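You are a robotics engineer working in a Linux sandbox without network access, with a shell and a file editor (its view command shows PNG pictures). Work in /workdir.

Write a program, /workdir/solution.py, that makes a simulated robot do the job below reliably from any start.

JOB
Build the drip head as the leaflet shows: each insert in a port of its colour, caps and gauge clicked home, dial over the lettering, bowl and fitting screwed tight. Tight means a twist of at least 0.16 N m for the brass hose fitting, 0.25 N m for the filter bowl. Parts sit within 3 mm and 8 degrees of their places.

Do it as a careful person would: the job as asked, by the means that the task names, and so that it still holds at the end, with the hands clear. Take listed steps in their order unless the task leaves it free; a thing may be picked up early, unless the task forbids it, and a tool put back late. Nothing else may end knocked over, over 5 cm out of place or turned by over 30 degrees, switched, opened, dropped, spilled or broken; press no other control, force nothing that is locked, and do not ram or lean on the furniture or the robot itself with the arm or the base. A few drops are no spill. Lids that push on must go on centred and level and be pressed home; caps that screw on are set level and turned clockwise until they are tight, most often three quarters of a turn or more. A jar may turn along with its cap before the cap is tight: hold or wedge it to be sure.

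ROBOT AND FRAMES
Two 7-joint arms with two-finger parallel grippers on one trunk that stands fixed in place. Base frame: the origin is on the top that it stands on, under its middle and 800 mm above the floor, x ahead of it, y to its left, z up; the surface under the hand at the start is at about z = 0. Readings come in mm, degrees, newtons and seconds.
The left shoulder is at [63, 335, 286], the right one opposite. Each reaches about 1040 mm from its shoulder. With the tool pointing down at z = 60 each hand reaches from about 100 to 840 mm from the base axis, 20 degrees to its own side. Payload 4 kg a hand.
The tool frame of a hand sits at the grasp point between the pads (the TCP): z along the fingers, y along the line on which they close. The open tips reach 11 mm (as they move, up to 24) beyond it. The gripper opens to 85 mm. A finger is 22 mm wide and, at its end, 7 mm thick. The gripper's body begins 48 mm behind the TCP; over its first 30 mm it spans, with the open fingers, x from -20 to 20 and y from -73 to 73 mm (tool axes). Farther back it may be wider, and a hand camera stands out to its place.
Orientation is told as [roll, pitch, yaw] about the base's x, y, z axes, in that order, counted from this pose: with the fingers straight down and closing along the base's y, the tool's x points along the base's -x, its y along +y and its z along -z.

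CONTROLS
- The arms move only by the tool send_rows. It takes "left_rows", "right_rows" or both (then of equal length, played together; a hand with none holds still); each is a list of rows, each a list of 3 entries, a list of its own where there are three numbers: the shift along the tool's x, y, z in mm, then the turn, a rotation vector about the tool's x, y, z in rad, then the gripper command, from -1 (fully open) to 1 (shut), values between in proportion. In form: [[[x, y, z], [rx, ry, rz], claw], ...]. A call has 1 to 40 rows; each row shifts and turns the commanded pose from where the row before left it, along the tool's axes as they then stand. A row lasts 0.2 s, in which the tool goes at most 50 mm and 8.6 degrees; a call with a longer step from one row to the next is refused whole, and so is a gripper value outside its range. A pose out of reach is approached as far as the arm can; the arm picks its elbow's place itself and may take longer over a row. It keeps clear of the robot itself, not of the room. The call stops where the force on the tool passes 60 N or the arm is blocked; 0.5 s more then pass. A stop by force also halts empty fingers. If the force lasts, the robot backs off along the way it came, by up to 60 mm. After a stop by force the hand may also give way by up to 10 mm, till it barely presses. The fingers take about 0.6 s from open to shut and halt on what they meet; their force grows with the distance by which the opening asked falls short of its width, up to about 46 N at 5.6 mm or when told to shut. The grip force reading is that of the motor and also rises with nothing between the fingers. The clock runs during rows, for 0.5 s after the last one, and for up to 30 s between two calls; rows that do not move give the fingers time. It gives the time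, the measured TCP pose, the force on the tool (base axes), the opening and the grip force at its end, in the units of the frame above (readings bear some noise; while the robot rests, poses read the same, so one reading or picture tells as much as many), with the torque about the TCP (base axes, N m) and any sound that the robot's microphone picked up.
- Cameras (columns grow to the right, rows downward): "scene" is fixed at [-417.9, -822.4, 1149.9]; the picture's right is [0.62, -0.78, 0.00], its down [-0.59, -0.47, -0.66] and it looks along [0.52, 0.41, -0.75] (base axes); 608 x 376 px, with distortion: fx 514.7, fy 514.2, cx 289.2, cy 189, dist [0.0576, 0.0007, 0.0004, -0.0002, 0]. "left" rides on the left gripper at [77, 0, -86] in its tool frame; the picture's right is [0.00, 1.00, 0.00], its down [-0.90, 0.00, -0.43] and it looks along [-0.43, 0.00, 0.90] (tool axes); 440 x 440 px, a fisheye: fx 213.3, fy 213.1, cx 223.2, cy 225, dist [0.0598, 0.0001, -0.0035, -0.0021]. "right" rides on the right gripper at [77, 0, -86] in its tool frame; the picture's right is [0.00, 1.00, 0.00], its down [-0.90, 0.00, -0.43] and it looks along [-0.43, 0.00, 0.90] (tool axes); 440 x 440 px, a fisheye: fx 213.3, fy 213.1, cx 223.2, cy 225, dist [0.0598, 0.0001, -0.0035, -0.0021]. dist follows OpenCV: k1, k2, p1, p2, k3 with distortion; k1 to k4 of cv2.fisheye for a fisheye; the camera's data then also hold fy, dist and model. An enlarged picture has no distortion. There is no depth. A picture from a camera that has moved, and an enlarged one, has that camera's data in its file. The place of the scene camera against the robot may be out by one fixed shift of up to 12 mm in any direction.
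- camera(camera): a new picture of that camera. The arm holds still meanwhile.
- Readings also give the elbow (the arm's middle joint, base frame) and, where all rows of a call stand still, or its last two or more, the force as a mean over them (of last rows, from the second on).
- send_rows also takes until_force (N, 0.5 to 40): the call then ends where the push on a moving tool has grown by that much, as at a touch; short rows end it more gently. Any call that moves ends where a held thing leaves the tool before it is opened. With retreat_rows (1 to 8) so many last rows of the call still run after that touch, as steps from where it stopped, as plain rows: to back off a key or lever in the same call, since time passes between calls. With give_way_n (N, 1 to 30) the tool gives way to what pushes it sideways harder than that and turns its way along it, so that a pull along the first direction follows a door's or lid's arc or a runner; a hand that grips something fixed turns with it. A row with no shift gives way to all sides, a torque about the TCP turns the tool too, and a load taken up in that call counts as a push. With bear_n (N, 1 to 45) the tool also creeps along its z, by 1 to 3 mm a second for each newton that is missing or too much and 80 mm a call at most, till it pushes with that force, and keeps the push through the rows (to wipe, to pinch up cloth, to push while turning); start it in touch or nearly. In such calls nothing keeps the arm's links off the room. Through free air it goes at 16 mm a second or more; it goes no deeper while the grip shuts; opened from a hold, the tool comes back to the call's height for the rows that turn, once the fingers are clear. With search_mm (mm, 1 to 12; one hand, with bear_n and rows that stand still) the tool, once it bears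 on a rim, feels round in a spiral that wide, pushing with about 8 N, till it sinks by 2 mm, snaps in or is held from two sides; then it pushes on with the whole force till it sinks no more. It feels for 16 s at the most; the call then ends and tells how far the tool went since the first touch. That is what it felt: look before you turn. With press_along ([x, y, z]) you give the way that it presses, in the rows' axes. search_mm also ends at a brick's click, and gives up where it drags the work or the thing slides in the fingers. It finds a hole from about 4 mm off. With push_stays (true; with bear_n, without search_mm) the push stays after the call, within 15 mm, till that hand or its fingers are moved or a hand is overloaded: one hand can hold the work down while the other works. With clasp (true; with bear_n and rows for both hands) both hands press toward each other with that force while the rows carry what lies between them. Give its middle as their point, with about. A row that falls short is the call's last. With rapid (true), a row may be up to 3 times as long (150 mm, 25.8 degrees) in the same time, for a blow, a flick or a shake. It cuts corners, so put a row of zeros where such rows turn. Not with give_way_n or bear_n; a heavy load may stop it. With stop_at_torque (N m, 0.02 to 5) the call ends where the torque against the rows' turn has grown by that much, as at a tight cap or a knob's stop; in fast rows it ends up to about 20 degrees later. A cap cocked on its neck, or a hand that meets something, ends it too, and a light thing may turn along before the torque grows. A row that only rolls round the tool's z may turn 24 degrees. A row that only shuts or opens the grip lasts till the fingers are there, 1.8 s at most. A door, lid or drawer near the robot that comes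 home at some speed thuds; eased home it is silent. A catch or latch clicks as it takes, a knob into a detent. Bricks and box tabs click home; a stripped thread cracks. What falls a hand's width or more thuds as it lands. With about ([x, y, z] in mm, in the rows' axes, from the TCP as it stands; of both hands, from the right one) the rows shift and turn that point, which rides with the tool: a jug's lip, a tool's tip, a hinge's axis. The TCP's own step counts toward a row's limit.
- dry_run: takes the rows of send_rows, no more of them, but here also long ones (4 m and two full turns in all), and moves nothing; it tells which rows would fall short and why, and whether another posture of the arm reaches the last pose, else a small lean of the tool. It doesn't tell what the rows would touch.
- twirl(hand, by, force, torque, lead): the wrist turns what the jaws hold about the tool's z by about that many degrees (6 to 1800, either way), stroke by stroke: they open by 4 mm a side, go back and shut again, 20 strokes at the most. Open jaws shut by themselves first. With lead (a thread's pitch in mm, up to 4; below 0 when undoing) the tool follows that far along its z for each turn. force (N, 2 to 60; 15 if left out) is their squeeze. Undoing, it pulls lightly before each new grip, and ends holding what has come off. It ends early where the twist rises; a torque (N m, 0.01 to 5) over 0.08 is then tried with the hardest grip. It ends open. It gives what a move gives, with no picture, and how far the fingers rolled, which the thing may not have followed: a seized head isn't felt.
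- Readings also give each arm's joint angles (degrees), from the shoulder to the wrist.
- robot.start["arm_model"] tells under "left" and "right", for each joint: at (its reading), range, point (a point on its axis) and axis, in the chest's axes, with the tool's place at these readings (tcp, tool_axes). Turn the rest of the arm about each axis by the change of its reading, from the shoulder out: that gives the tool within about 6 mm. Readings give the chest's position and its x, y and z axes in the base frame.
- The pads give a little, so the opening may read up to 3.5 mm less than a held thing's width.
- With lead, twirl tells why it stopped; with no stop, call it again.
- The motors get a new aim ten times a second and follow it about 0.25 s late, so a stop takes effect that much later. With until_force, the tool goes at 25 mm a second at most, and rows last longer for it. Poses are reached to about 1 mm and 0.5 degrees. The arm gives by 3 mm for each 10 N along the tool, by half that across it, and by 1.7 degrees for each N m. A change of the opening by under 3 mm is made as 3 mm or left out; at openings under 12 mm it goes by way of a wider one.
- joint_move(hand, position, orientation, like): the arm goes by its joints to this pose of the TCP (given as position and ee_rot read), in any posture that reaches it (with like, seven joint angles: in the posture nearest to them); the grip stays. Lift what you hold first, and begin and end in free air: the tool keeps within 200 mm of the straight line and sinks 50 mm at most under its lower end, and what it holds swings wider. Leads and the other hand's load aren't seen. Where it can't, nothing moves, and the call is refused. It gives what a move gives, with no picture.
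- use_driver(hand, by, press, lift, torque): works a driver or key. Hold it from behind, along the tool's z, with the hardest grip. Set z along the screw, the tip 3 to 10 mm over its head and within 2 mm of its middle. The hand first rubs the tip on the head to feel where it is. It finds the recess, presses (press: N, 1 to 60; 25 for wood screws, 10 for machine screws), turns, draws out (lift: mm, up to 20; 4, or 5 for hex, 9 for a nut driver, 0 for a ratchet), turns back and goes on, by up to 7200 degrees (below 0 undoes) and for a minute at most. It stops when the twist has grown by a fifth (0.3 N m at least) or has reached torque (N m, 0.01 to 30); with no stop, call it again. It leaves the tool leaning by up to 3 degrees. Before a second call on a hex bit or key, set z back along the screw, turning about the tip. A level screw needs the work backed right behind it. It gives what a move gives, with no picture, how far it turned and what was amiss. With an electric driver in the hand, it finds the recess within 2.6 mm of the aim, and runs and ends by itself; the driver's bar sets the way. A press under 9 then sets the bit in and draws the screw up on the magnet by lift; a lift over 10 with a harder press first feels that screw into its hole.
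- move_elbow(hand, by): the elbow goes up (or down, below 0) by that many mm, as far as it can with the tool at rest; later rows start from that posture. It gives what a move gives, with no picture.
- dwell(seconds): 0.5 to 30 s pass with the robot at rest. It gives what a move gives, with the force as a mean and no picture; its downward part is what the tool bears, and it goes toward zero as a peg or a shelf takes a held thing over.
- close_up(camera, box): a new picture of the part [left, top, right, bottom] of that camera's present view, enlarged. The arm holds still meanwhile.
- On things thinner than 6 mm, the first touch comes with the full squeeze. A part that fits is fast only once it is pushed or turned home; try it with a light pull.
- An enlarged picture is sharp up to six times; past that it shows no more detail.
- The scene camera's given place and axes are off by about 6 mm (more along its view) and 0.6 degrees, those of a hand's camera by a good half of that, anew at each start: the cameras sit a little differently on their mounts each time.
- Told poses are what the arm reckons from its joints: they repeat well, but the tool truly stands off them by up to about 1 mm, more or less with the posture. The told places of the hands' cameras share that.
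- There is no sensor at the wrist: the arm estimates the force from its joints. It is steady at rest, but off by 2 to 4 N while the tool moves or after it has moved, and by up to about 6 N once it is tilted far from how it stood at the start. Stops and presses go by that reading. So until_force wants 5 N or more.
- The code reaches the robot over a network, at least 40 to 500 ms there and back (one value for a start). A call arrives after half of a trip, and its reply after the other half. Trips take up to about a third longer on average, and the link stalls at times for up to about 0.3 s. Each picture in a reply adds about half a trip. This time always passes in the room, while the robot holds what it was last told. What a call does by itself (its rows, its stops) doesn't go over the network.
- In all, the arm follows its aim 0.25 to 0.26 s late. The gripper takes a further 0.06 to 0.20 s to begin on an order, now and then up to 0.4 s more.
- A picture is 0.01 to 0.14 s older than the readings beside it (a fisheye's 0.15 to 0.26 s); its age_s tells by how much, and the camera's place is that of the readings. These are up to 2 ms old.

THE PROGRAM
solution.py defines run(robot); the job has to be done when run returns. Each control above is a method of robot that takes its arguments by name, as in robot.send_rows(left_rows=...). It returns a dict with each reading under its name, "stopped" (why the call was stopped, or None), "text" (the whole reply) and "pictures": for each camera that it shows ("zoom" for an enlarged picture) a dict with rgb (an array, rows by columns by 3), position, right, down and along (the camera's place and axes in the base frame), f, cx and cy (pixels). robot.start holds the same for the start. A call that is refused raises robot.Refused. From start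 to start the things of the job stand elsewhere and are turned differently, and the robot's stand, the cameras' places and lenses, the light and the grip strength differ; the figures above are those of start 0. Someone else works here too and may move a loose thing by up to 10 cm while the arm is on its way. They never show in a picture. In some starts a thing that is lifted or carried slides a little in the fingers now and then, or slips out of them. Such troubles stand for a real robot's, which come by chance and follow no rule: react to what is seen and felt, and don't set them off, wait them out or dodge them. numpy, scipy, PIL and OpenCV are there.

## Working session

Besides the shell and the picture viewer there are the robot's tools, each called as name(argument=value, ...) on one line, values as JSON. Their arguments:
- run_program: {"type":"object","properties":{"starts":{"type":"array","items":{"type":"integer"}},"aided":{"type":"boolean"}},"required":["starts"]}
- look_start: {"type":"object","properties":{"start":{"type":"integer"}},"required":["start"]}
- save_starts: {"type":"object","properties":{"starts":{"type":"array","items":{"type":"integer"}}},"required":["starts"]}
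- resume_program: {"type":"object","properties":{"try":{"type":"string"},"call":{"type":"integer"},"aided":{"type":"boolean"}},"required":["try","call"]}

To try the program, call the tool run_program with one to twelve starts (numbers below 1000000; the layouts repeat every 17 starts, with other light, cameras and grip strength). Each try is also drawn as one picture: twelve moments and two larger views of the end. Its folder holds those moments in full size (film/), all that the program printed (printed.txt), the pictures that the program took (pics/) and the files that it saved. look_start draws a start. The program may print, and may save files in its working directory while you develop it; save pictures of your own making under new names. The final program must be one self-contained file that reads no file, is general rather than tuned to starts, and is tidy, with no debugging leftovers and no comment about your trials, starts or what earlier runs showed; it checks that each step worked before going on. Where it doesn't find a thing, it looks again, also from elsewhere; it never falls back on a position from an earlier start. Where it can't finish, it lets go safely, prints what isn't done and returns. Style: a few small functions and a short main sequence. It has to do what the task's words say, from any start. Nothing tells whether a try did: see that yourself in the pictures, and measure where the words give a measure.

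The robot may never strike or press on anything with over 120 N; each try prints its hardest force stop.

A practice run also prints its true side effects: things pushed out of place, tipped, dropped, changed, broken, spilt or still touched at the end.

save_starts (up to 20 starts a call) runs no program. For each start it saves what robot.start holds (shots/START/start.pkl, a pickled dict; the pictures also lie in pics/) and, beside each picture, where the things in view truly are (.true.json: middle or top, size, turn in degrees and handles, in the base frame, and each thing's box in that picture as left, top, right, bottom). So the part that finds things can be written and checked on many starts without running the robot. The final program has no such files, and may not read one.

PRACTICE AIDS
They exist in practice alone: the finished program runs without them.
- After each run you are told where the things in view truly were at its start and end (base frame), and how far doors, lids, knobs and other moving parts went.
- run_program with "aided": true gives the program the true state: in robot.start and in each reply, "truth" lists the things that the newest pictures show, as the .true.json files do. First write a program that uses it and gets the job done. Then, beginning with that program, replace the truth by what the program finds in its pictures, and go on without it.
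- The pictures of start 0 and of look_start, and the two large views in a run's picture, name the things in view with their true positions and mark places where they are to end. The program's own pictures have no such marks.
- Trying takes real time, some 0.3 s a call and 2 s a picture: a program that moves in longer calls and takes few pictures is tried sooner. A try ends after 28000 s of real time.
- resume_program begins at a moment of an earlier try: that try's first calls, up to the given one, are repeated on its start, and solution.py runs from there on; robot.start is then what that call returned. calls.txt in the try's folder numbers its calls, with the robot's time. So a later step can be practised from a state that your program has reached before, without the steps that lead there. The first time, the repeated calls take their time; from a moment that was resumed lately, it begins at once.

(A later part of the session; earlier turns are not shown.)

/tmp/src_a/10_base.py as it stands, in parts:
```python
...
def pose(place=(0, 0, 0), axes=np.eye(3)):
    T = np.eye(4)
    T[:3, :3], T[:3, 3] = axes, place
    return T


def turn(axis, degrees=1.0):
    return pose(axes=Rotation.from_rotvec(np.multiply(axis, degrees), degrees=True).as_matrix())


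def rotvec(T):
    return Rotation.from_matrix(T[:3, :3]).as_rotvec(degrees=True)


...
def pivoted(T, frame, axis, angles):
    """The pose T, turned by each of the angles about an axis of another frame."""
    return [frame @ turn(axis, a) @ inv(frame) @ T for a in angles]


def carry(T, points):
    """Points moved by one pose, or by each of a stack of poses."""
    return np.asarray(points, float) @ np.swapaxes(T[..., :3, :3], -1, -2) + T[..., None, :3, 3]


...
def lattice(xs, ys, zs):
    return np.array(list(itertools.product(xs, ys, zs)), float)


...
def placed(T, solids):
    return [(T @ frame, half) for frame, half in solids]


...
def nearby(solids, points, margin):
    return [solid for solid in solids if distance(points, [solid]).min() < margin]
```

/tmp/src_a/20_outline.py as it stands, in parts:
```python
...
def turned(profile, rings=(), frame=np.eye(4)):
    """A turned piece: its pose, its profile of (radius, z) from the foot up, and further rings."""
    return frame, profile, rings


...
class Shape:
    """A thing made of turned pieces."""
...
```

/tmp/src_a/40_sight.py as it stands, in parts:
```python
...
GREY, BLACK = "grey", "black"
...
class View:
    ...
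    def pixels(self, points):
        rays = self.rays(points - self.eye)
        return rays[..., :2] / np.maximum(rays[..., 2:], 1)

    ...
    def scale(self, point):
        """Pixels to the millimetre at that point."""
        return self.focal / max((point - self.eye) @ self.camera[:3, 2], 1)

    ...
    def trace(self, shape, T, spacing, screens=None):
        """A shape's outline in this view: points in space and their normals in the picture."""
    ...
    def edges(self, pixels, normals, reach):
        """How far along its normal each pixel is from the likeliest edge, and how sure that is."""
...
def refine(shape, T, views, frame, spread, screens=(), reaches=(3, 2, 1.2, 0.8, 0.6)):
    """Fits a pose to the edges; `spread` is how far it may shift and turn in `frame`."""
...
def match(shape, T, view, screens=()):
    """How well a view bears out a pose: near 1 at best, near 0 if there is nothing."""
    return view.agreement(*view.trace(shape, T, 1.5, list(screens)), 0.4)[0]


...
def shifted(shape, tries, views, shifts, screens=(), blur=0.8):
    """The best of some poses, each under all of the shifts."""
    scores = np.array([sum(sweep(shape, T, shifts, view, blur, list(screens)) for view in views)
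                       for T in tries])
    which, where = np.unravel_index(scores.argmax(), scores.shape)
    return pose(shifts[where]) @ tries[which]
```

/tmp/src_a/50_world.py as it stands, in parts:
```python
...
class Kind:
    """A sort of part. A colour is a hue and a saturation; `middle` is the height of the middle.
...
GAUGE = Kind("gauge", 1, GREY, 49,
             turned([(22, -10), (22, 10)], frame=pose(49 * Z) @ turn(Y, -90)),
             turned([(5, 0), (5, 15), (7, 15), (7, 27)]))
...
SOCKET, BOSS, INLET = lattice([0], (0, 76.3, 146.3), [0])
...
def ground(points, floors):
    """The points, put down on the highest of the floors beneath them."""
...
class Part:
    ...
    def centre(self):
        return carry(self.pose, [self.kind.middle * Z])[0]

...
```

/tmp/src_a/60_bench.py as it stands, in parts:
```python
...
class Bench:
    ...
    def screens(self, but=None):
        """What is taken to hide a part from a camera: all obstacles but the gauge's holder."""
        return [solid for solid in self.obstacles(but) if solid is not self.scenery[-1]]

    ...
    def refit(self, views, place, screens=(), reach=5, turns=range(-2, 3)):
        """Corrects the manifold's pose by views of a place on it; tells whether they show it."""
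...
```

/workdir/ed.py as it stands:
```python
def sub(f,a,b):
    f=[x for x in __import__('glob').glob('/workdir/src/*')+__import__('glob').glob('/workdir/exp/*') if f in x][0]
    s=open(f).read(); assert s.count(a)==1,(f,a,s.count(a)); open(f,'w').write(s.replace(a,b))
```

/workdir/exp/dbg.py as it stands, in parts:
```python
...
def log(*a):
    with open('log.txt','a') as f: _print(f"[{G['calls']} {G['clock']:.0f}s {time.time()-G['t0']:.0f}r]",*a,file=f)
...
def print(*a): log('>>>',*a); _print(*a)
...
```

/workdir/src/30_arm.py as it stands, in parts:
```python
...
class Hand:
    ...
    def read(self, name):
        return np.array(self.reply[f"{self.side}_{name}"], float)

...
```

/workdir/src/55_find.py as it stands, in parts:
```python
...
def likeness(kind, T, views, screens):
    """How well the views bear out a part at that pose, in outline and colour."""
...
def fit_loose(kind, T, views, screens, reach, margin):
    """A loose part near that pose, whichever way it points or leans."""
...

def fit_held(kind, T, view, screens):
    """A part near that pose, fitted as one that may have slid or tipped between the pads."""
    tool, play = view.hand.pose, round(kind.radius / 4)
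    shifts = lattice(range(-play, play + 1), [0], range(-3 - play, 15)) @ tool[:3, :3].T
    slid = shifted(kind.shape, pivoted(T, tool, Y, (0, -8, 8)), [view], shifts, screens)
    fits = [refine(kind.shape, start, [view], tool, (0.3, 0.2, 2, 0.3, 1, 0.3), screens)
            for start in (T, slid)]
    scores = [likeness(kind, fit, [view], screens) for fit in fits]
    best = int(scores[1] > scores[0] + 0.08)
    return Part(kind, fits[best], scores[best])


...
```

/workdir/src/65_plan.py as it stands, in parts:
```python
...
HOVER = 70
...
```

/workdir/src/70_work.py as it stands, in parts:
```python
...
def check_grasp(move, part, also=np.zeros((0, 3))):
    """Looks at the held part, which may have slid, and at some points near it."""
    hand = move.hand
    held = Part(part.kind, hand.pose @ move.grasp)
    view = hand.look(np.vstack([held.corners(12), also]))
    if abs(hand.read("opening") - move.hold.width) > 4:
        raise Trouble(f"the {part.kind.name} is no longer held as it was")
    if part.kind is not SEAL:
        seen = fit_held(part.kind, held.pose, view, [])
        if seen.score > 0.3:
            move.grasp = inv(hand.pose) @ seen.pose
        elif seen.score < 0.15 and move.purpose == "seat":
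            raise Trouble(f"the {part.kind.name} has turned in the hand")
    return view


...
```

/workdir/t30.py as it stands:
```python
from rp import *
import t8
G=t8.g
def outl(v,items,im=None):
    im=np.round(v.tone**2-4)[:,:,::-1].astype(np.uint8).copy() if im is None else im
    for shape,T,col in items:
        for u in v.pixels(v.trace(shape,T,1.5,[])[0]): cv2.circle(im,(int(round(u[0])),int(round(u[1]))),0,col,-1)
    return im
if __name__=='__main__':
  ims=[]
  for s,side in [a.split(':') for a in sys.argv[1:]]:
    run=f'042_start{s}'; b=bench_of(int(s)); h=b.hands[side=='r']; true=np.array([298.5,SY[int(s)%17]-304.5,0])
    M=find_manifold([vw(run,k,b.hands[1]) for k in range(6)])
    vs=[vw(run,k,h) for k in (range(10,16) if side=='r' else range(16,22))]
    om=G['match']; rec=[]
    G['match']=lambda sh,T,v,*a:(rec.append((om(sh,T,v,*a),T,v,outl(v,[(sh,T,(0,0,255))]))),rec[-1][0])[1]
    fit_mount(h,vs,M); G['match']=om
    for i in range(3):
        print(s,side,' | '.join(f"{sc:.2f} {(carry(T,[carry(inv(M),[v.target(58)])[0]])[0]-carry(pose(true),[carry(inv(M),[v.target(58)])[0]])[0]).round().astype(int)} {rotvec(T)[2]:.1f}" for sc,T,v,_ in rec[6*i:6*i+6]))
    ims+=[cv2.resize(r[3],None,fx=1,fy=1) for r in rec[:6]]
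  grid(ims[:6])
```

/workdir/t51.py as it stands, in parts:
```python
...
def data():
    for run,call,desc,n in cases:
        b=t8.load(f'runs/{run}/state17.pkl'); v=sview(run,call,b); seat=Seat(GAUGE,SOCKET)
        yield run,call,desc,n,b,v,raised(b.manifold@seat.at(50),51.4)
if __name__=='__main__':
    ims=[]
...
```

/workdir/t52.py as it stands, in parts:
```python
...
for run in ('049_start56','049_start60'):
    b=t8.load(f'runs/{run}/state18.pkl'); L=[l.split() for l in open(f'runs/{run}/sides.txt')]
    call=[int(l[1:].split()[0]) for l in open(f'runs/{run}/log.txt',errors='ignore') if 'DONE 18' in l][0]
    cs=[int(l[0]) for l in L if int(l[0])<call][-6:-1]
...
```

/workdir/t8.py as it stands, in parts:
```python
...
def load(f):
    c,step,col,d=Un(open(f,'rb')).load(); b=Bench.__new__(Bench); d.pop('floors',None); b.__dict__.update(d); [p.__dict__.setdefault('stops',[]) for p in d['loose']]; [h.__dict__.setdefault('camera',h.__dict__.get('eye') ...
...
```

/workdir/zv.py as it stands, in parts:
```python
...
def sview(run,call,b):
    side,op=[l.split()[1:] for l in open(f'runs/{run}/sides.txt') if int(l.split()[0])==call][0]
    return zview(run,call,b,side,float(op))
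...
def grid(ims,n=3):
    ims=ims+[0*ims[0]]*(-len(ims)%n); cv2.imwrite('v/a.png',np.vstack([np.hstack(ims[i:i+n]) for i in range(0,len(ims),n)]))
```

View /workdir/v/a.png

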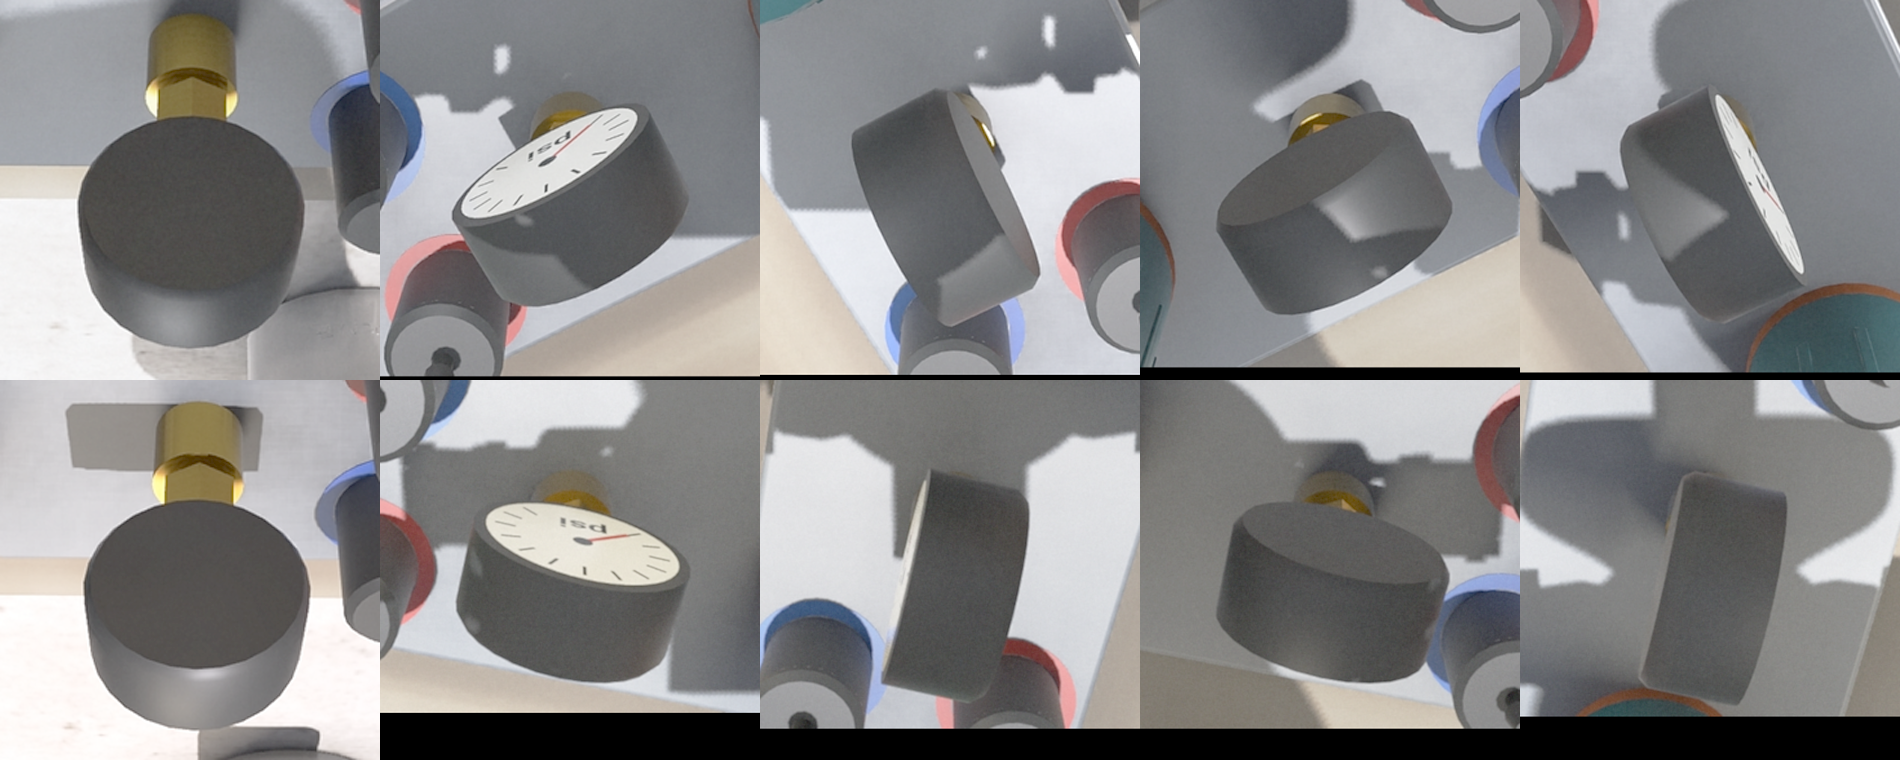

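```bash
cd /workdir && cat > t53.py <<'E'
from t51 import *
def shape(p):
    R,back,front,c,h,sr,hz,hr,c0=p
    return Shape(turned([(R-c,back),(R,back+c),(R,front)],frame=pose(h*Z)@turn(Y,-90)),turned([(sr-c0,0),(sr,c0),(sr,hz),(hr,hz),(hr,h-R+1)]))
sets=[]
for s in (55,56,59,60,63,66,69,71):
    run=f'049_start{s}'; b=t8.load(f'runs/{run}/state18.pkl'); L=[l.split() for l in open(f'runs/{run}/sides.txt')]
    call=[int(l[1:].split()[0]) for l in open(f'runs/{run}/log.txt',errors='ignore') if 'DONE 18' in l][0]
    cs=[int(l[0]) for l in L if int(l[0])<call][-6:-1]
    vs=[sview(run,c,b) for c in cs]; seat=b.fitted[-1]
    sets.append([vs,b.manifold@pose(50*Z),nearby(b.screens(seat),carry(b.manifold,[80*Z]),60),(1,1,2,1,1,3)])
for run,call,desc,n,b,v,T in data():
    if n<=3 and run[:3]=='049' or run[-2:] in ('51','58'): sets.append([[v],T,[],(1,1,3,2,3,1)])
def edge_cost(sh,T,vs,scr):
    e=[]
    for v in vs:
        P,N=v.trace(sh,T,1.5,scr); sc=v.scale(P[0]); o,w=v.edges(v.pixels(P),N,max(1.2*sc,2)); e.append(np.mean(w*np.exp(-(o/sc/0.35)**2)))
    return np.mean(e)
def total(p,fit=False):
    sh=shape(p); out=[]
    for S in sets:
        vs,T,scr,spread=S; T=refine(sh,T,vs,T@pose(49*Z),spread,scr,(3,2,1.2,0.8) if fit else (0.8,))
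        if fit: S[1]=T
        out.append(edge_cost(sh,T,vs,scr)*(2 if len(vs)>1 else 1))
    return np.mean(out)
p=np.array([22,-10,10,2,49,5,15,7,0.5]); best=total(p,True)
for it,step in enumerate((0.6,0.4,0.3,0.2)):
    for i in range(len(p)):
        for d in (step,-step):
            moved=False
            while True:
                q=p.copy(); q[i]+=d
                if q[8]<0.05: break
                t=total(q)
                if t<=best: break
                p,best,moved=q,t,True
            if moved: break
    best=total(p,True); print(p.round(2).tolist(),round(best,3),flush=True)
for vs,T,scr,_ in sets[8:]: print(rotvec(T),end=' ')
E
timeout 560 python3 t53.py
```

```text
[22.0, -10.0, 10.0, 2.0, 48.4, 5.0, 15.0, 7.6, 0.5] 0.992
[22.0, -10.0, 10.0, 2.0, 48.0, 5.0, 15.0, 7.6, 0.5] 0.999
[22.0, -10.0, 10.0, 2.0, 47.7, 5.0, 15.0, 7.6, 0.2] 1.002
[21.8, -10.2, 10.0, 2.0, 47.7, 4.8, 15.0, 7.6, 0.4] 1.034
[ 0.6 -4.6 -2.1] [0.6 0.9 0.5] [ 0.6 -3.6  0.3] [-0.2 -3.5  0.2] [-0.6 -0.8 -0.5] [ 0.1 -3.1 -0.7] [-0.4 -3.3 -0.7] [-0.4 -5.   3.2] [-0.2 -3.2 -0.3] [ 0.4 -5.5  0.5] [-0.1 -6.  -0.3] [ 0.1 -4.4 -0.2] 
```

```bash
cd /workdir && cp -r src src_049 && python3 - <<'E'
from ed import sub
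sub('50_','''GAUGE = Kind("gauge", 1, GREY, 49,
             turned([(22, -10), (22, 10)], frame=pose(49 * Z) @ turn(Y, -90)),
             turned([(5, 0), (5, 15), (7, 15), (7, 27)]))
GAUGE.bars += [(pose(19 * Z), 6, 15), (pose(49 * Z) @ turn(Z, 90), 12, 20)]''','''GAUGE = Kind("gauge", 1, GREY, 48,
             turned([(20, -10), (22, -8), (22, 10)], frame=pose(48 * Z) @ turn(Y, -90)),
             turned([(4.9, 0), (4.9, 15), (7.5, 15), (7.5, 27)]))
GAUGE.bars += [(pose(19 * Z), 6, 15), (pose(48 * Z) @ turn(Z, 90), 12, 20)]''')
E
cat > t54.py <<'E'
from t51 import *
import re
def truths():
    for run,call,desc,n,b,v,T in data():
        L=[l for l in open(f'runs/{run}/log.txt',errors='ignore') if l[0]=='[' and int(l[1:].split()[0].strip(']'))>call]
        nx=[l for l in L if 'seated' in l or 'Trying' in l][0]; tool=v.hand.pose.copy(); tip=None
        if 'seated' in nx:
            w=sview(run,int(nx[1:].split()[0]),b); rel=w.hand.pose@pose(HOVER*Z)
            M=t8.load(f'runs/{run}/state18.pkl').manifold; b.manifold=M
            b.refit([w],SOCKET,placed(M@pose(50*Z),GAUGE.shape.solids))
            tip=carry(tool@inv(rel)@b.manifold,[50.5*Z])[0]; v.hand.pose=tool
        yield run,desc,n,v,T,tip
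if __name__=='__main__':
    ims=[]; D=list(truths()); es=[]
    for run,desc,n,v,T,tip in D:
        v.hand.pose=v.told@inv(v.hand.camera)
        p=fit_held(GAUGE,T,v,[]); q=fit_held(GAUGE,p.pose,v,[])
        print(run,desc[:18],'feels',n,f'{p.score:.2f} rot',rotvec(inv(T)@p.pose),rotvec(inv(T)@q.pose),*(['prior',T[:3,3]-tip,'fit',p.pose[:3,3]-tip,q.pose[:3,3]-tip] if tip is not None else []))
        if tip is not None: es.append([T[:2,3]-tip[:2],p.pose[:2,3]-tip[:2],q.pose[:2,3]-tip[:2]])
        im=outl(v,[(GAUGE.shape,p.pose,(0,0,255))]); u=v.pixels(carry(p.pose,[35*Z])[0]).astype(int); im=cv2.copyMakeBorder(im,200,200,200,200,0)
        im=im[u[1]+30:u[1]+370,u[0]+70:u[0]+330].copy(); cv2.putText(im,run[-2:],(3,20),0,0.7,(0,255,255),2); ims.append(im)
    print('rms',np.sqrt(np.mean(np.square(es),0)).ravel(),'mean',np.mean(es,0).ravel())
    grid(ims,7)
E
python3 t54.py
```

```text
048_start51 t0y-1 > t0y-0 w44  feels 1 0.50 rot [-0.  -2.1 -0.1] [-0.1 -3.1 -0.1] prior [-2.3  0.1 -3.4] fit [ 0.1  0.3 -0.2] [1.2 0.1 0.9]
048_start52 t57uy72 > t30dy-18 feels 10 0.69 rot [-0.4 -6.1  0.3] [-0.3 -5.8  0.4] prior [-3.   1.5  0.6] fit [-3.4  0.5  0.4] [-4.2  0.3  0.3]
048_start53 t59uy92 > t30dy180 feels 1 0.76 rot [ 0.1 -0.3 -0.1] [ 0.1 -0.7 -0.2] prior [-1.2  0.5  3. ] fit [-1.6  0.8  2.4] [-1.6  0.8  2.3]
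048_start54 t58uy63 > t30dy-18 feels 2 0.76 rot [-0.4  0.   0.3] [-0.3 -0.4  0.3] prior [-0.1  0.9  3.6] fit [-0.2 -0.1  4.1] [-0.1 -0.1  4.1]
048_start57 t60uy105 > t30dy18 feels 1 0.73 rot [ 0.3 -7.2 -0.1] [ 0.2 -6.4 -0.2] prior [-1.9 -1.5  1.5] fit [ 0.9 -0.8  3.7] [ 0.3 -0.7  3.6]
048_start58 t0y180 > t0y-179 w feels 3 0.66 rot [-0.3  0.5  0.1] [-0.3  0.9  0.2] prior [ 2.3  0.9 -0.4] fit [1.9 0.  0.9] [ 1.7 -0.2  1. ]
048_start61 t15y180 > t15y180  feels 12 0.57 rot [0.1 0.9 0.2] [0.3 1.  0.1] prior [ 2.2 -0.9 -0.9] fit [ 1.1 -1.3  0.9] [ 1.  -1.2  0.8]
048_start67 t60uy105 > t30dy-1 feels 6 0.77 rot [-0.4 -1.   0.4] [-0.2 -1.7  0.5] prior [-5.6  0.9 -2.1] fit [-3.9 -0.3 -1.2] [-3.3 -0.3 -1.1]
049_start55 t57uy-84 > t30dy18 feels 3 0.77 rot [-0.  -0.4  0.3] [ 0.2 -0.9  0.4] prior [-1.2  1.4 -0.2] fit [-1.2  0.9 -0.6] [-1.1  0.9 -0.6]
049_start56 t60uy-75 > t30dy-1 feels 1 0.82 rot [-0.1 -1.2 -0. ] [-0.1 -1.7  0. ] prior [ 0.1 -0.6  0.4] fit [ 0.8 -0.7 -0.2] [ 1.1 -0.7 -0.2]
049_start59 t60uy-60 > t30dy-1 feels 4 0.78 rot [-0.   0.3  0.1] [0.  0.1 0.2] prior [ 0.1 -0.2  3.3] fit [-0.9 -0.6  3.2] [-1.1 -0.6  3.1]
049_start60 t60uy79 > t30dy180 feels 1 0.67 rot [-0.3  2.5  0.1] [-0.3  2.8  0. ] prior [ 3.7  0.8 -0.6] fit [0.9 0.3 0.9] [0.1 0.3 0.8]
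049_start62 t60uy75 > t30dy180 feels 14 0.62 rot [ 0.4  1.1 -0.2] [ 0.2  1.2 -0.3]
049_start62 t60uy75 > t30dy180 feels 1 0.46 rot [ 0.9  0.4 -0.4] [ 1.3 -7.4 -0.7] prior [-3.4 -2.2  0.4] fit [-3.1 -0.4  1.8] [-0.3  0.8  1.7]
049_start63 t60uy-150 > t30dy1 feels 3 0.81 rot [-0.3 -0.9  0. ] [-0.3 -1.4  0. ] prior [-0.7  0.9  0.4] fit [-2.2  0.5  0.5] [-1.9  0.4  0.5]
049_start64 t60uy-64 > t30dy-1 feels 14 0.58 rot [ 0.1 -0.4 -0.2] [ 0.2 -0.6 -0.3]
049_start64 t57uy-54 > t30dy18 feels 4 0.59 rot [ 0.  -1.5 -0.3] [-0.1 -2.1 -0.4] prior [-5.3  0.   3.9] fit [-3.   0.4  4.3] [-2.2  0.4  4.5]
049_start65 t0y-1 > t0y0 w44 r feels 1 0.61 rot [-0.2  0.   0.1] [-0.3  0.   0.2] prior [-0.1  1.2  0.3] fit [-0.1  0.9  0.2] [-0.1  0.8  0.2]
049_start66 t60uy-75 > t30dy-1 feels 3 0.80 rot [ 0.  -1.9 -0.3] [-0.1 -2.4 -0.4] prior [ 1.  -0.1 -1.9] fit [0.1 0.4 0.2] [0.7 0.4 0.3]
049_start68 t0y-0 > t0y-0 w44  feels 1 0.59 rot [ 0.  -0.8 -0.1] [-0.1 -0.9 -0.2] prior [-0.8 -0.3  1.3] fit [0.  0.2 0.1] [ 0.2  0.2 -0.1]
049_start69 t58uy74 > t30dy-18 feels 2 0.64 rot [-0.6  0.   0.3] [-0.6 -0.8  0.5] prior [-1.2  1.6  1.4] fit [-3.9  0.3  3.1] [-2.9  0.   3.3]
049_start71 t58uy56 > t30dy-18 feels 3 0.72 rot [-0.1  0.1  0.1] [-0.  -0.3  0.1] prior [-2.2  0.7 -1.3] fit [-1.5  0.4  0.9] [-1.4  0.4  0.9]
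rms [2.5 1.  2.  0.6 1.7 0.6] mean [-1.   0.3 -1.   0.1 -0.7  0.1]
```

```bash
cd /workdir && python3 - <<'E'
import json,glob
seen=set()
for f in sorted(glob.glob('shots/*/pics/*.true.json')):
    j=json.load(open(f)); j=j if isinstance(j,list) else j.get('things',j)
    for t in j:
        if 'gauge' in t['name'] and (f.split('/')[1]) not in seen:
            seen.add(f.split('/')[1]); print(f.split('/')[1],{k:v for k,v in t.items() if k in('centre','size','tilt','yaw')})
E
cat > t55.py <<'E'
from t30 import *
import re
for f in sorted(glob.glob('runs/04[89]_start*/log.txt')):
    run=f.split('/')[1]; L=open(f,errors='ignore').read().split('\n')
    b=t8.load(f'runs/{run}/state17.pkl'); g=[p for p in b.loose if p.kind is GAUGE]
    if not g or g[0].stands: continue
    g=g[0]; i=[i for i,l in enumerate(L) if 'DONE 17' in l][0]; l=[l for l in L[i:] if 'inspect' in l][0]
    if 'n1' not in l: continue
    v=sview(run,int(l[1:].split()[0]),b); out=[]
    p=fit_loose(GAUGE,g.pose,[v],nearby(b.screens(g),g.centre,200),8,0.08); q=fit_loose(GAUGE,p.pose,[v],nearby(b.screens(g),g.centre,200),8,0.08)
    fl=ground(g.centre[None],b.floors)[0,2]
    print(run,*[f'{x.score:.2f} z{x.centre[2]-fl:.1f} lean {np.degrees(np.arcsin(x.pose[2,2])):.1f} roll {np.degrees(np.arcsin(x.pose[2,1])):.1f} face {x.pose[2,0]:.0f} |' for x in (g,p,q)])
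E
python3 t55.py
```

```text
048_start52 0.67 z9.9 lean 0.8 roll -0.3 face 1 | 0.63 z9.8 lean 0.9 roll 0.8 face -1 | 0.56 z9.6 lean 0.1 roll 0.2 face -1 |
048_start53 0.63 z10.0 lean 0.8 roll 0.0 face 1 | 0.76 z9.8 lean 1.3 roll 0.1 face 1 | 0.76 z9.7 lean 1.3 roll 0.2 face 1 |
048_start57 0.74 z10.0 lean 0.3 roll 0.3 face 1 | 0.72 z9.8 lean 0.4 roll 0.6 face 1 | 0.72 z9.6 lean 0.3 roll 0.8 face 1 |
048_start67 0.66 z10.0 lean -0.7 roll 0.9 face 1 | 0.68 z10.1 lean 1.0 roll 0.4 face 1 | 0.68 z10.1 lean 2.0 roll 0.2 face 1 |
049_start55 0.56 z10.1 lean -0.2 roll -0.3 face 1 | 0.46 z10.1 lean -0.2 roll 0.0 face 1 | 0.47 z10.1 lean -0.3 roll 0.3 face 1 |
049_start56 0.65 z13.9 lean -23.1 roll -15.2 face 1 | 0.62 z13.9 lean -22.6 roll -15.5 face 1 | 0.62 z14.0 lean -22.1 roll -15.6 face 1 |
049_start59 0.78 z10.0 lean -0.6 roll -0.1 face 1 | 0.70 z9.9 lean 0.6 roll 0.0 face 1 | 0.70 z9.8 lean 1.0 roll 0.0 face 1 |
049_start62 0.63 z10.0 lean 0.6 roll 0.4 face 1 | 0.71 z9.8 lean 0.5 roll 0.4 face 1 | 0.71 z9.7 lean 0.4 roll 0.3 face 1 |
049_start63 0.67 z10.0 lean -0.1 roll 0.2 face 1 | 0.74 z9.8 lean 0.1 roll -0.3 face 1 | 0.74 z9.7 lean 0.1 roll -0.5 face 1 |
049_start64 0.73 z10.0 lean 0.5 roll -0.8 face 1 | 0.79 z9.9 lean 0.6 roll -0.4 face 1 | 0.79 z9.8 lean 0.7 roll -0.2 face 1 |
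049_start66 0.67 z10.0 lean -0.2 roll -0.2 face 1 | 0.60 z9.9 lean -0.3 roll 0.3 face 1 | 0.61 z9.8 lean -0.4 roll 0.5 face 1 |
049_start69 0.71 z10.0 lean -0.4 roll -1.1 face 1 | 0.71 z9.9 lean -0.8 roll 1.0 face -1 | 0.61 z9.8 lean -2.3 roll -0.5 face 1 |
049_start71 0.68 z10.0 lean -0.2 roll 0.4 face 1 | 0.69 z9.9 lean -0.0 roll 0.1 face 1 | 0.70 z9.7 lean -0.0 roll -0.1 face 1 |
```

```bash
cd /workdir && python3 - <<'E'
from ed import sub
sub('55_','''def fit_held(kind, T, view, screens):
    """A part near that pose, fitted as one that may have slid or tipped between the pads."""
    tool, play = view.hand.pose, round(kind.radius / 4)
    shifts = lattice(range(-play, play + 1), [0], range(-3 - play, 15)) @ tool[:3, :3].T
    slid = shifted(kind.shape, pivoted(T, tool, Y, (0, -8, 8)), [view], shifts, screens)
    fits = [refine(kind.shape, start, [view], tool, (0.3, 0.2, 2, 0.3, 1, 0.3), screens)
            for start in (T, slid)]
    scores = [likeness(kind, fit, [view], screens) for fit in fits]
''','''def fit_held(kind, T, view):
    """A part near that pose, fitted as one that may have slid, tipped or rolled in the fingers."""
    def settled(T):
        T = refine(kind.shape, T, [view], tool, (0.3, 0.2, 2, 0.3, 1, 0.3))
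        rolls = np.arange(-15, 15.1, 0.5) if kind is GAUGE else [0]
        tries = pivoted(T, T @ pose(kind.middle * Z), X, rolls)
        return max(tries, key=lambda T: match(kind.shape, T, view))

    tool, play = view.hand.pose, round(kind.radius / 4)
    shifts = lattice(range(-play, play + 1), [0], range(-3 - play, 15)) @ tool[:3, :3].T
    slid = shifted(kind.shape, pivoted(T, tool, Y, (0, -8, 8)), [view], shifts)
    fits = [settled(T), settled(slid)]
    scores = [likeness(kind, fit, [view], []) for fit in fits]
''')
sub('70_','fit_held(part.kind, held.pose, view, [])','fit_held(part.kind, held.pose, view)')
E
grep -n "fit_held" -A3 exp/dbg.py | cut -c1-200; sed -i 's/,v,\[\])/,v)/g' t54.py; python3 t54.py
```

```text
100:@wrap(None,'fit_held')
101-def _(o,kind,T,view,scr):
102-    p=o(kind,T,view,scr); h=view.hand.pose; c=[kind.middle*Z]
103-    log(f"  held {p.score:.2f} slid {(carry(p.pose,c)-carry(T,c))[0]@h[:3,:3]} rot {rotvec(p.pose@np.linalg.inv(T))@h[:3,:3]} op {view.hand.read('opening')}",terr(kind,p.pose),shot('held',view,[(k
048_start51 t0y-1 > t0y-0 w44  feels 1 0.50 rot [-0.  -2.1 -0.1] [-0.1 -3.1 -0.1] prior [-2.3  0.1 -3.4] fit [ 0.1  0.3 -0.2] [1.2 0.1 0.9]
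048_start52 t57uy72 > t30dy-18 feels 10 0.69 rot [-0.4 -6.1  0.3] [-0.3 -5.8  0.4] prior [-3.   1.5  0.6] fit [-3.4  0.5  0.4] [-4.2  0.3  0.3]
048_start53 t59uy92 > t30dy180 feels 1 0.76 rot [ 0.1 -0.3 -0.1] [ 0.1 -0.7 -0.2] prior [-1.2  0.5  3. ] fit [-1.6  0.8  2.4] [-1.6  0.8  2.3]
048_start54 t58uy63 > t30dy-18 feels 2 0.76 rot [-0.4  0.   0.3] [-0.3 -0.4  0.3] prior [-0.1  0.9  3.6] fit [-0.2 -0.1  4.1] [-0.1 -0.1  4.1]
048_start57 t60uy105 > t30dy18 feels 1 0.73 rot [ 0.3 -7.2 -0.1] [-0.3 -6.4 -0.2] prior [-1.9 -1.5  1.5] fit [ 0.9 -0.8  3.7] [ 0.3 -1.1  3.6]
048_start58 t0y180 > t0y-179 w feels 3 0.66 rot [-0.3  0.5  0.1] [-0.3  0.9  0.2] prior [ 2.3  0.9 -0.4] fit [1.9 0.  0.9] [ 1.7 -0.2  1. ]
048_start61 t15y180 > t15y180  feels 12 0.64 rot [2.1 0.9 0.2] [1.9 1.1 0.1] prior [ 2.2 -0.9 -0.9] fit [1.1 0.4 0.9] [ 0.9 -0.   0.7]
048_start67 t60uy105 > t30dy-1 feels 6 0.78 rot [-0.9 -1.1  0.4] [-0.4 -1.7  0.5] prior [-5.6  0.9 -2.1] fit [-3.9 -0.7 -1.2] [-3.3 -0.5 -1.1]
049_start55 t57uy-84 > t30dy18 feels 3 0.76 rot [-0.5 -0.4  0.3] [-0.5 -0.8  0.4] prior [-1.2  1.4 -0.2] fit [-1.2  0.4 -0.6] [-1.1  0.3 -0.7]
049_start56 t60uy-75 > t30dy-1 feels 1 0.82 rot [-0.1 -1.2 -0. ] [-0.1 -1.7  0. ] prior [ 0.1 -0.6  0.4] fit [ 0.8 -0.7 -0.2] [ 1.1 -0.7 -0.2]
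049_start59 t60uy-60 > t30dy-1 feels 4 0.78 rot [-0.   0.3  0.1] [0.  0.1 0.2] prior [ 0.1 -0.2  3.3] fit [-0.9 -0.6  3.2] [-1.1 -0.6  3.1]
049_start60 t60uy79 > t30dy180 feels 1 0.67 rot [-0.3  2.5  0.1] [-0.8  2.8  0. ] prior [ 3.7  0.8 -0.6] fit [0.9 0.3 0.9] [ 0.1 -0.1  0.8]
049_start62 t60uy75 > t30dy180 feels 14 0.70 rot [-0.2 -7.4 -0.3] [-0.  -6.6 -0.4]
049_start62 t60uy75 > t30dy180 feels 1 0.49 rot [ 2.4  0.4 -0.4] [ 2.4 -7.  -0.4] prior [-3.4 -2.2  0.4] fit [-3.1  0.9  1.8] [-1.2  1.2  1.4]
049_start63 t60uy-150 > t30dy1 feels 3 0.81 rot [-0.3 -0.9  0. ] [-0.3 -1.4  0. ] prior [-0.7  0.9  0.4] fit [-2.2  0.5  0.5] [-1.9  0.4  0.5]
049_start64 t60uy-64 > t30dy-1 feels 14 0.79 rot [ 6.1 -0.4 -0.2] [ 5.9 -0.5 -0.2]
049_start64 t57uy-54 > t30dy18 feels 4 0.76 rot [-2.5 -1.5 -0.3] [-2.6 -2.6 -0.5] prior [-5.3  0.   3.9] fit [-3.  -1.7  4.4] [-1.6 -1.7  4.6]
049_start65 t0y-1 > t0y0 w44 r feels 1 0.61 rot [-0.2  0.   0.1] [-0.3  0.   0.2] prior [-0.1  1.2  0.3] fit [-0.1  0.9  0.2] [-0.1  0.8  0.2]
049_start66 t60uy-75 > t30dy-1 feels 3 0.80 rot [ 0.  -1.9 -0.3] [-0.1 -2.4 -0.4] prior [ 1.  -0.1 -1.9] fit [0.1 0.4 0.2] [0.7 0.4 0.3]
049_start68 t0y-0 > t0y-0 w44  feels 1 0.59 rot [-0.5 -0.8 -0.1] [-0.9 -0.9 -0.2] prior [-0.8 -0.3  1.3] fit [ 0.  -0.3  0.1] [ 0.3 -0.5 -0.1]
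049_start69 t58uy74 > t30dy-18 feels 2 0.58 rot [-1.6  0.   0.3] [-1.3 -0.5  0.4] prior [-1.2  1.6  1.4] fit [-3.9 -0.5  3.1] [-3.2 -0.3  3.2]
049_start71 t58uy56 > t30dy-18 feels 3 0.73 rot [-0.6  0.1  0.1] [-0.7 -0.2  0.1] prior [-2.2  0.7 -1.3] fit [-1.5 -0.   0.9] [-1.5 -0.1  0.9]
rms [2.5 1.  2.  0.7 1.7 0.7] mean [-1.   0.3 -1.   0.  -0.7 -0.1]
```

View /workdir/v/a.png

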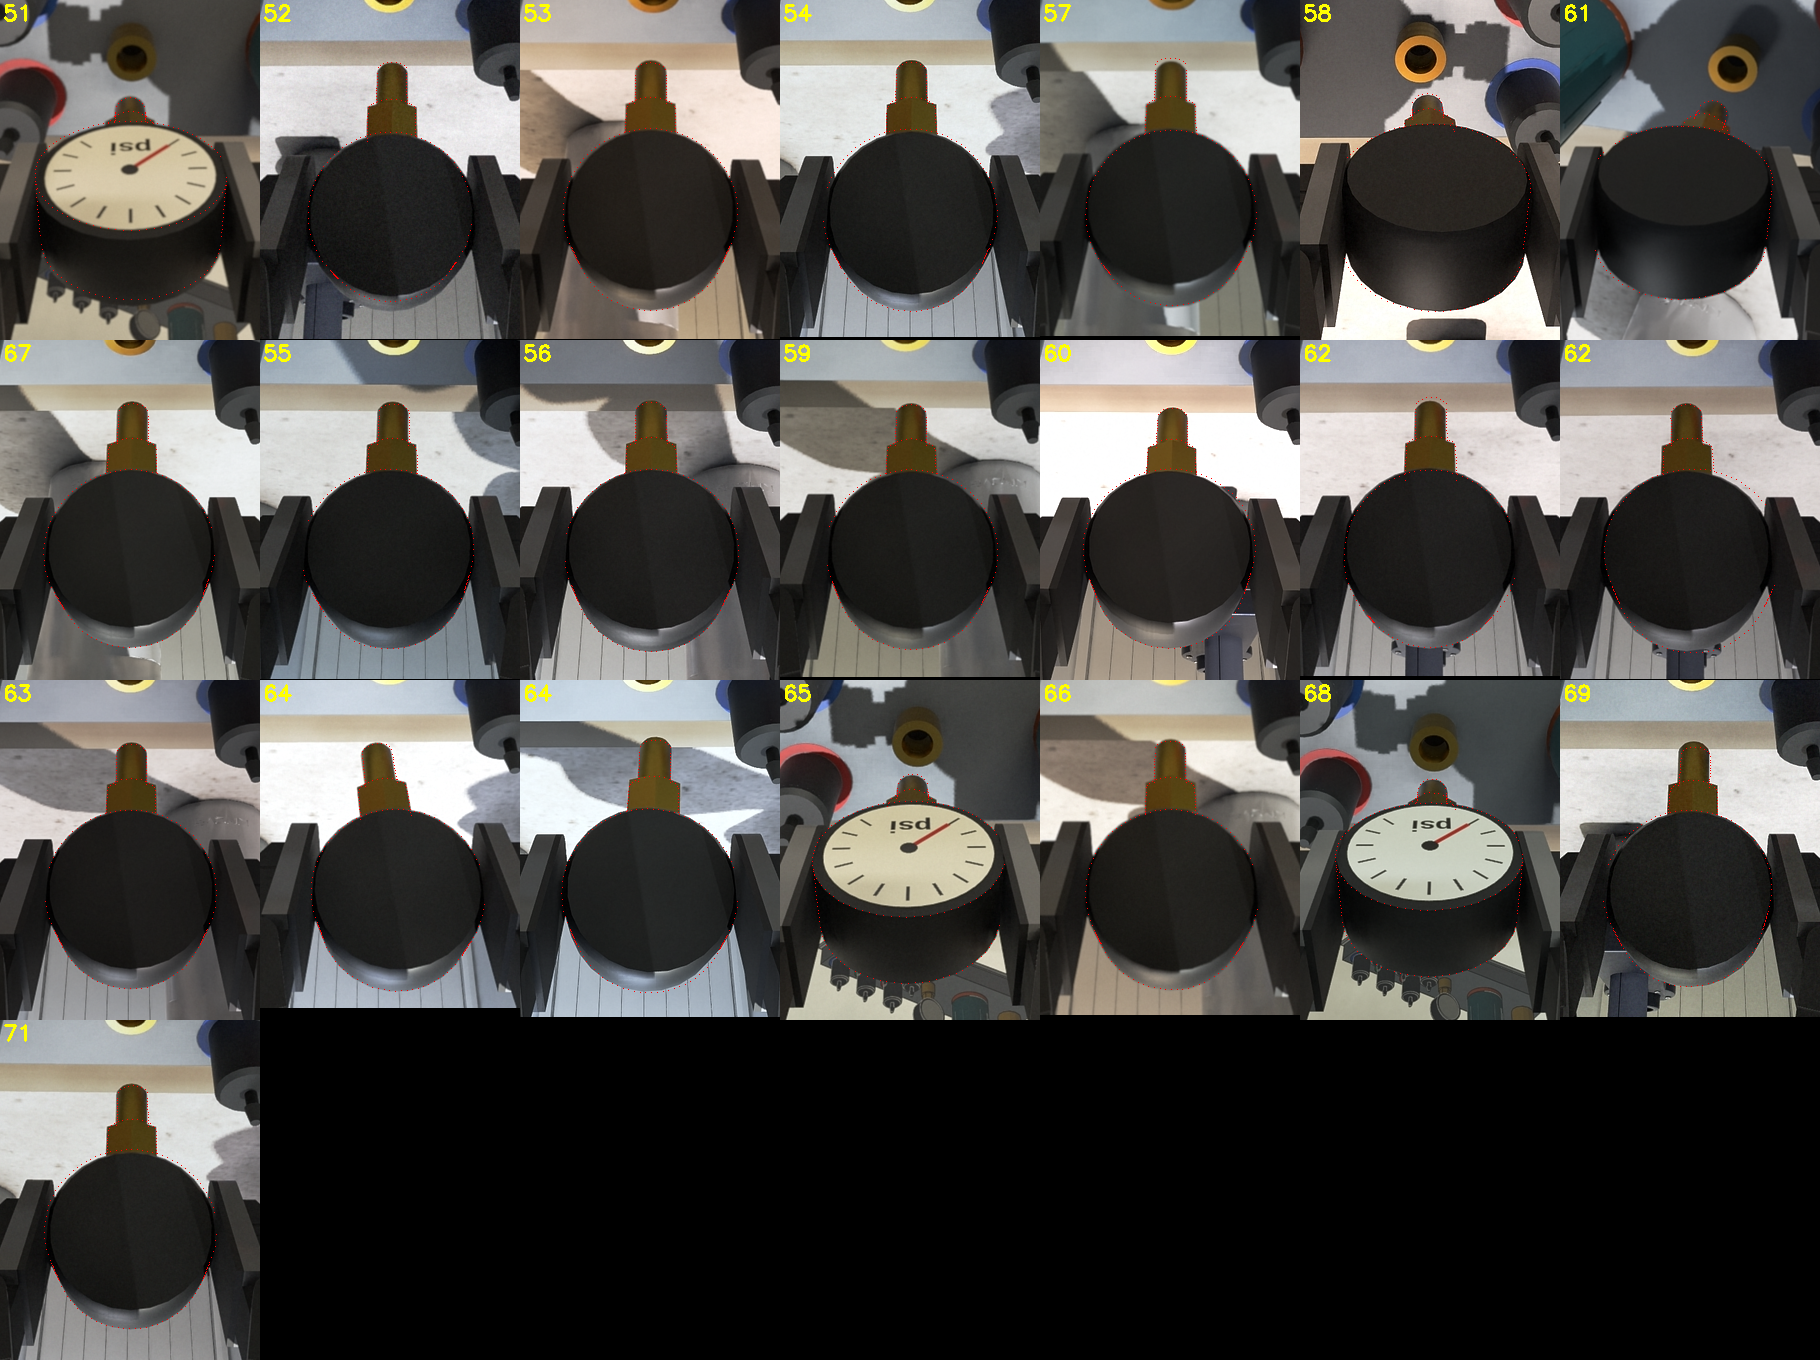

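```bash
cd /workdir && python3 - <<'E'
from ed import sub
sub('55_','''    slid = shifted(kind.shape, pivoted(T, tool, Y, (0, -8, 8)), [view], shifts)
    fits = [settled(T), settled(slid)]
    scores = [likeness(kind, fit, [view], []) for fit in fits]
    best = int(scores[1] > scores[0] + 0.08)
''','''    slid = [shifted(kind.shape, [start], [view], shifts) for start in pivoted(T, tool, Y, (0, -8, 8))]
    fits = [settled(start) for start in (T, *slid)]
    scores = [likeness(kind, fit, [view], []) for fit in fits]
    best = np.argmax(np.subtract(scores, (0, 0.08, 0.12, 0.12)))
''')
s=open('t54.py').read()
s=s.replace("        p=fit_held(","        T=pose(-v.hand.pose[:3,1]*carry(inv(v.hand.pose)@T,[48*Z])[0,1])@T\n        p=fit_held(")
open('t54.py','w').write(s)
s=open('exp/dbg.py').read().replace("def _(o,kind,T,view,scr):\n    p=o(kind,T,view,scr)","def _(o,kind,T,view):\n    p=o(kind,T,view)"); open('exp/dbg.py','w').write(s)
E
python3 t54.py | cut -c1-160
```

```text
048_start51 t0y-1 > t0y-0 w44  feels 1 0.49 rot [ 0.  -2.  -0.1] [ 0.  -3.1 -0.1] prior [-2.3 -0.1 -3.4] fit [ 0.   0.2 -0.4] [1.3 0.2 0.9]
048_start52 t57uy72 > t30dy-18 feels 10 0.74 rot [-0.9 -2.2  0.2] [-0.5 -3.2  0.2] prior [-3.   1.3  0.6] fit [-2.7  0.   2.8] [-1.6  0.2  3. ]
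048_start53 t59uy92 > t30dy180 feels 1 0.76 rot [ 0.  -0.3 -0. ] [ 0.  -0.7 -0.1] prior [-1.2  0.7  3. ] fit [-1.6  0.8  2.4] [-1.6  0.8  2.3]
048_start54 t58uy63 > t30dy-18 feels 2 0.78 rot [-0.  -0.4  0. ] [-0.  -0.8  0. ] prior [-0.1 -0.   3.6] fit [ 0.3 -0.   4.3] [ 0.4 -0.1  4.3]
048_start57 t60uy105 > t30dy18 feels 1 0.75 rot [-0.  -0.3 -0.1] [-0.1 -0.8 -0.1] prior [-1.9 -0.9  1.5] fit [-3.2 -0.7  3.3] [-3.1 -0.8  3.3]
048_start58 t0y180 > t0y-179 w feels 3 0.69 rot [ 0.3  0.4 -0. ] [0.4 0.5 0. ] prior [ 2.3 -0.7 -0.4] fit [ 1.9 -0.2  0.7] [ 1.8 -0.1  0.7]
048_start61 t15y180 > t15y180  feels 12 0.67 rot [2.1 0.7 0.2] [1.6 1.  0.2] prior [ 2.2 -1.6 -1.1] fit [ 1.1 -0.   0.6] [ 0.7 -0.5  0.4]
048_start67 t60uy105 > t30dy-1 feels 6 0.79 rot [-0.7 -1.3  0.2] [-0.8 -1.9  0.3] prior [-5.6  0.4 -2.1] fit [-3.7 -0.7 -1.2] [-3.2 -0.8 -1.1]
049_start55 t57uy-84 > t30dy18 feels 3 0.79 rot [-0.  -0.7 -0.2] [-0.2 -1.2 -0.1] prior [-1.2 -0.  -0.2] fit [-1.1  0.5 -0.6] [-0.9  0.5 -0.6]
049_start56 t60uy-75 > t30dy-1 feels 1 0.82 rot [-0.  -1.1 -0.1] [-0.1 -1.7 -0.1] prior [ 0.1 -0.8  0.4] fit [ 0.8 -0.6 -0.3] [ 1.1 -0.7 -0.2]
049_start59 t60uy-60 > t30dy-1 feels 4 0.78 rot [ 0.2  0.3 -0.1] [ 0.2  0.1 -0.1] prior [ 0.1 -1.1  3.3] fit [-0.9 -0.5  3.2] [-1.1 -0.5  3.2]
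049_start60 t60uy79 > t30dy180 feels 1 0.75 rot [-0.8 -0.  -0.1] [-1.1  0.  -0.2] prior [ 3.7  0.6 -0.6] fit [ 1.1 -0.   0.7] [ 1.  -0.2  0.7]
049_start62 t60uy75 > t30dy180 feels 14 0.80 rot [-0.3 -2.2  0.3] [-0.2 -2.5  0.3]
049_start62 t60uy75 > t30dy180 feels 1 0.70 rot [-0.7  0.6  0.2] [-0.3  0.6  0.2] prior [-3.4  1.2  0.4] fit [-4.2  0.2  1.1] [-4.7  0.5  1. ]
049_start63 t60uy-150 > t30dy1 feels 3 0.81 rot [-0.1 -0.9 -0.2] [-0.2 -1.4 -0.2] prior [-0.7  0.4  0.4] fit [-2.1  0.5  0.5] [-1.9  0.5  0.5]
049_start64 t60uy-64 > t30dy-1 feels 14 0.80 rot [ 6.5 -0.6  0.1] [ 6.5 -0.6  0.1]
049_start64 t57uy-54 > t30dy18 feels 4 0.75 rot [-3.3 -1.1  0. ] [-3.6 -2.5 -0.1] prior [-5.3  1.   3.9] fit [-3.6 -2.   4.1] [-1.8 -2.3  4.5]
049_start65 t0y-1 > t0y0 w44 r feels 1 0.61 rot [-0. -0.  0.] [-0.1  0.   0.1] prior [-0.1  0.7  0.3] fit [-0.   0.9  0.2] [-0.1  0.9  0.2]
049_start66 t60uy-75 > t30dy-1 feels 3 0.80 rot [-0.2 -0.5  0.2] [-0.2 -0.9  0.2] prior [ 1.   1.  -1.9] fit [0.  0.3 0.2] [0.1 0.3 0.2]
049_start68 t0y-0 > t0y-0 w44  feels 1 0.60 rot [-0.6 -0.7 -0.1] [-0.5 -0.7 -0.1] prior [-0.8  0.1  1.3] fit [ 0.1 -0.2 -0.2] [ 0.1 -0.1 -0.2]
049_start69 t58uy74 > t30dy-18 feels 2 0.77 rot [-0.6 -6.6  0. ] [-0.3 -6.2  0. ] prior [-1.2  0.3  1.4] fit [ 0.7 -0.3  3.8] [ 0.4 -0.   3.8]
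049_start71 t58uy56 > t30dy-18 feels 3 0.73 rot [-0.6  0.1  0.1] [-0.7 -0.2  0.1] prior [-2.2  0.7 -1.3] fit [-1.5 -0.   0.9] [-1.5 -0.1  0.9]
rms [2.5 0.8 2.  0.6 1.8 0.7] mean [-1.   0.2 -0.9 -0.1 -0.7 -0.1]
```

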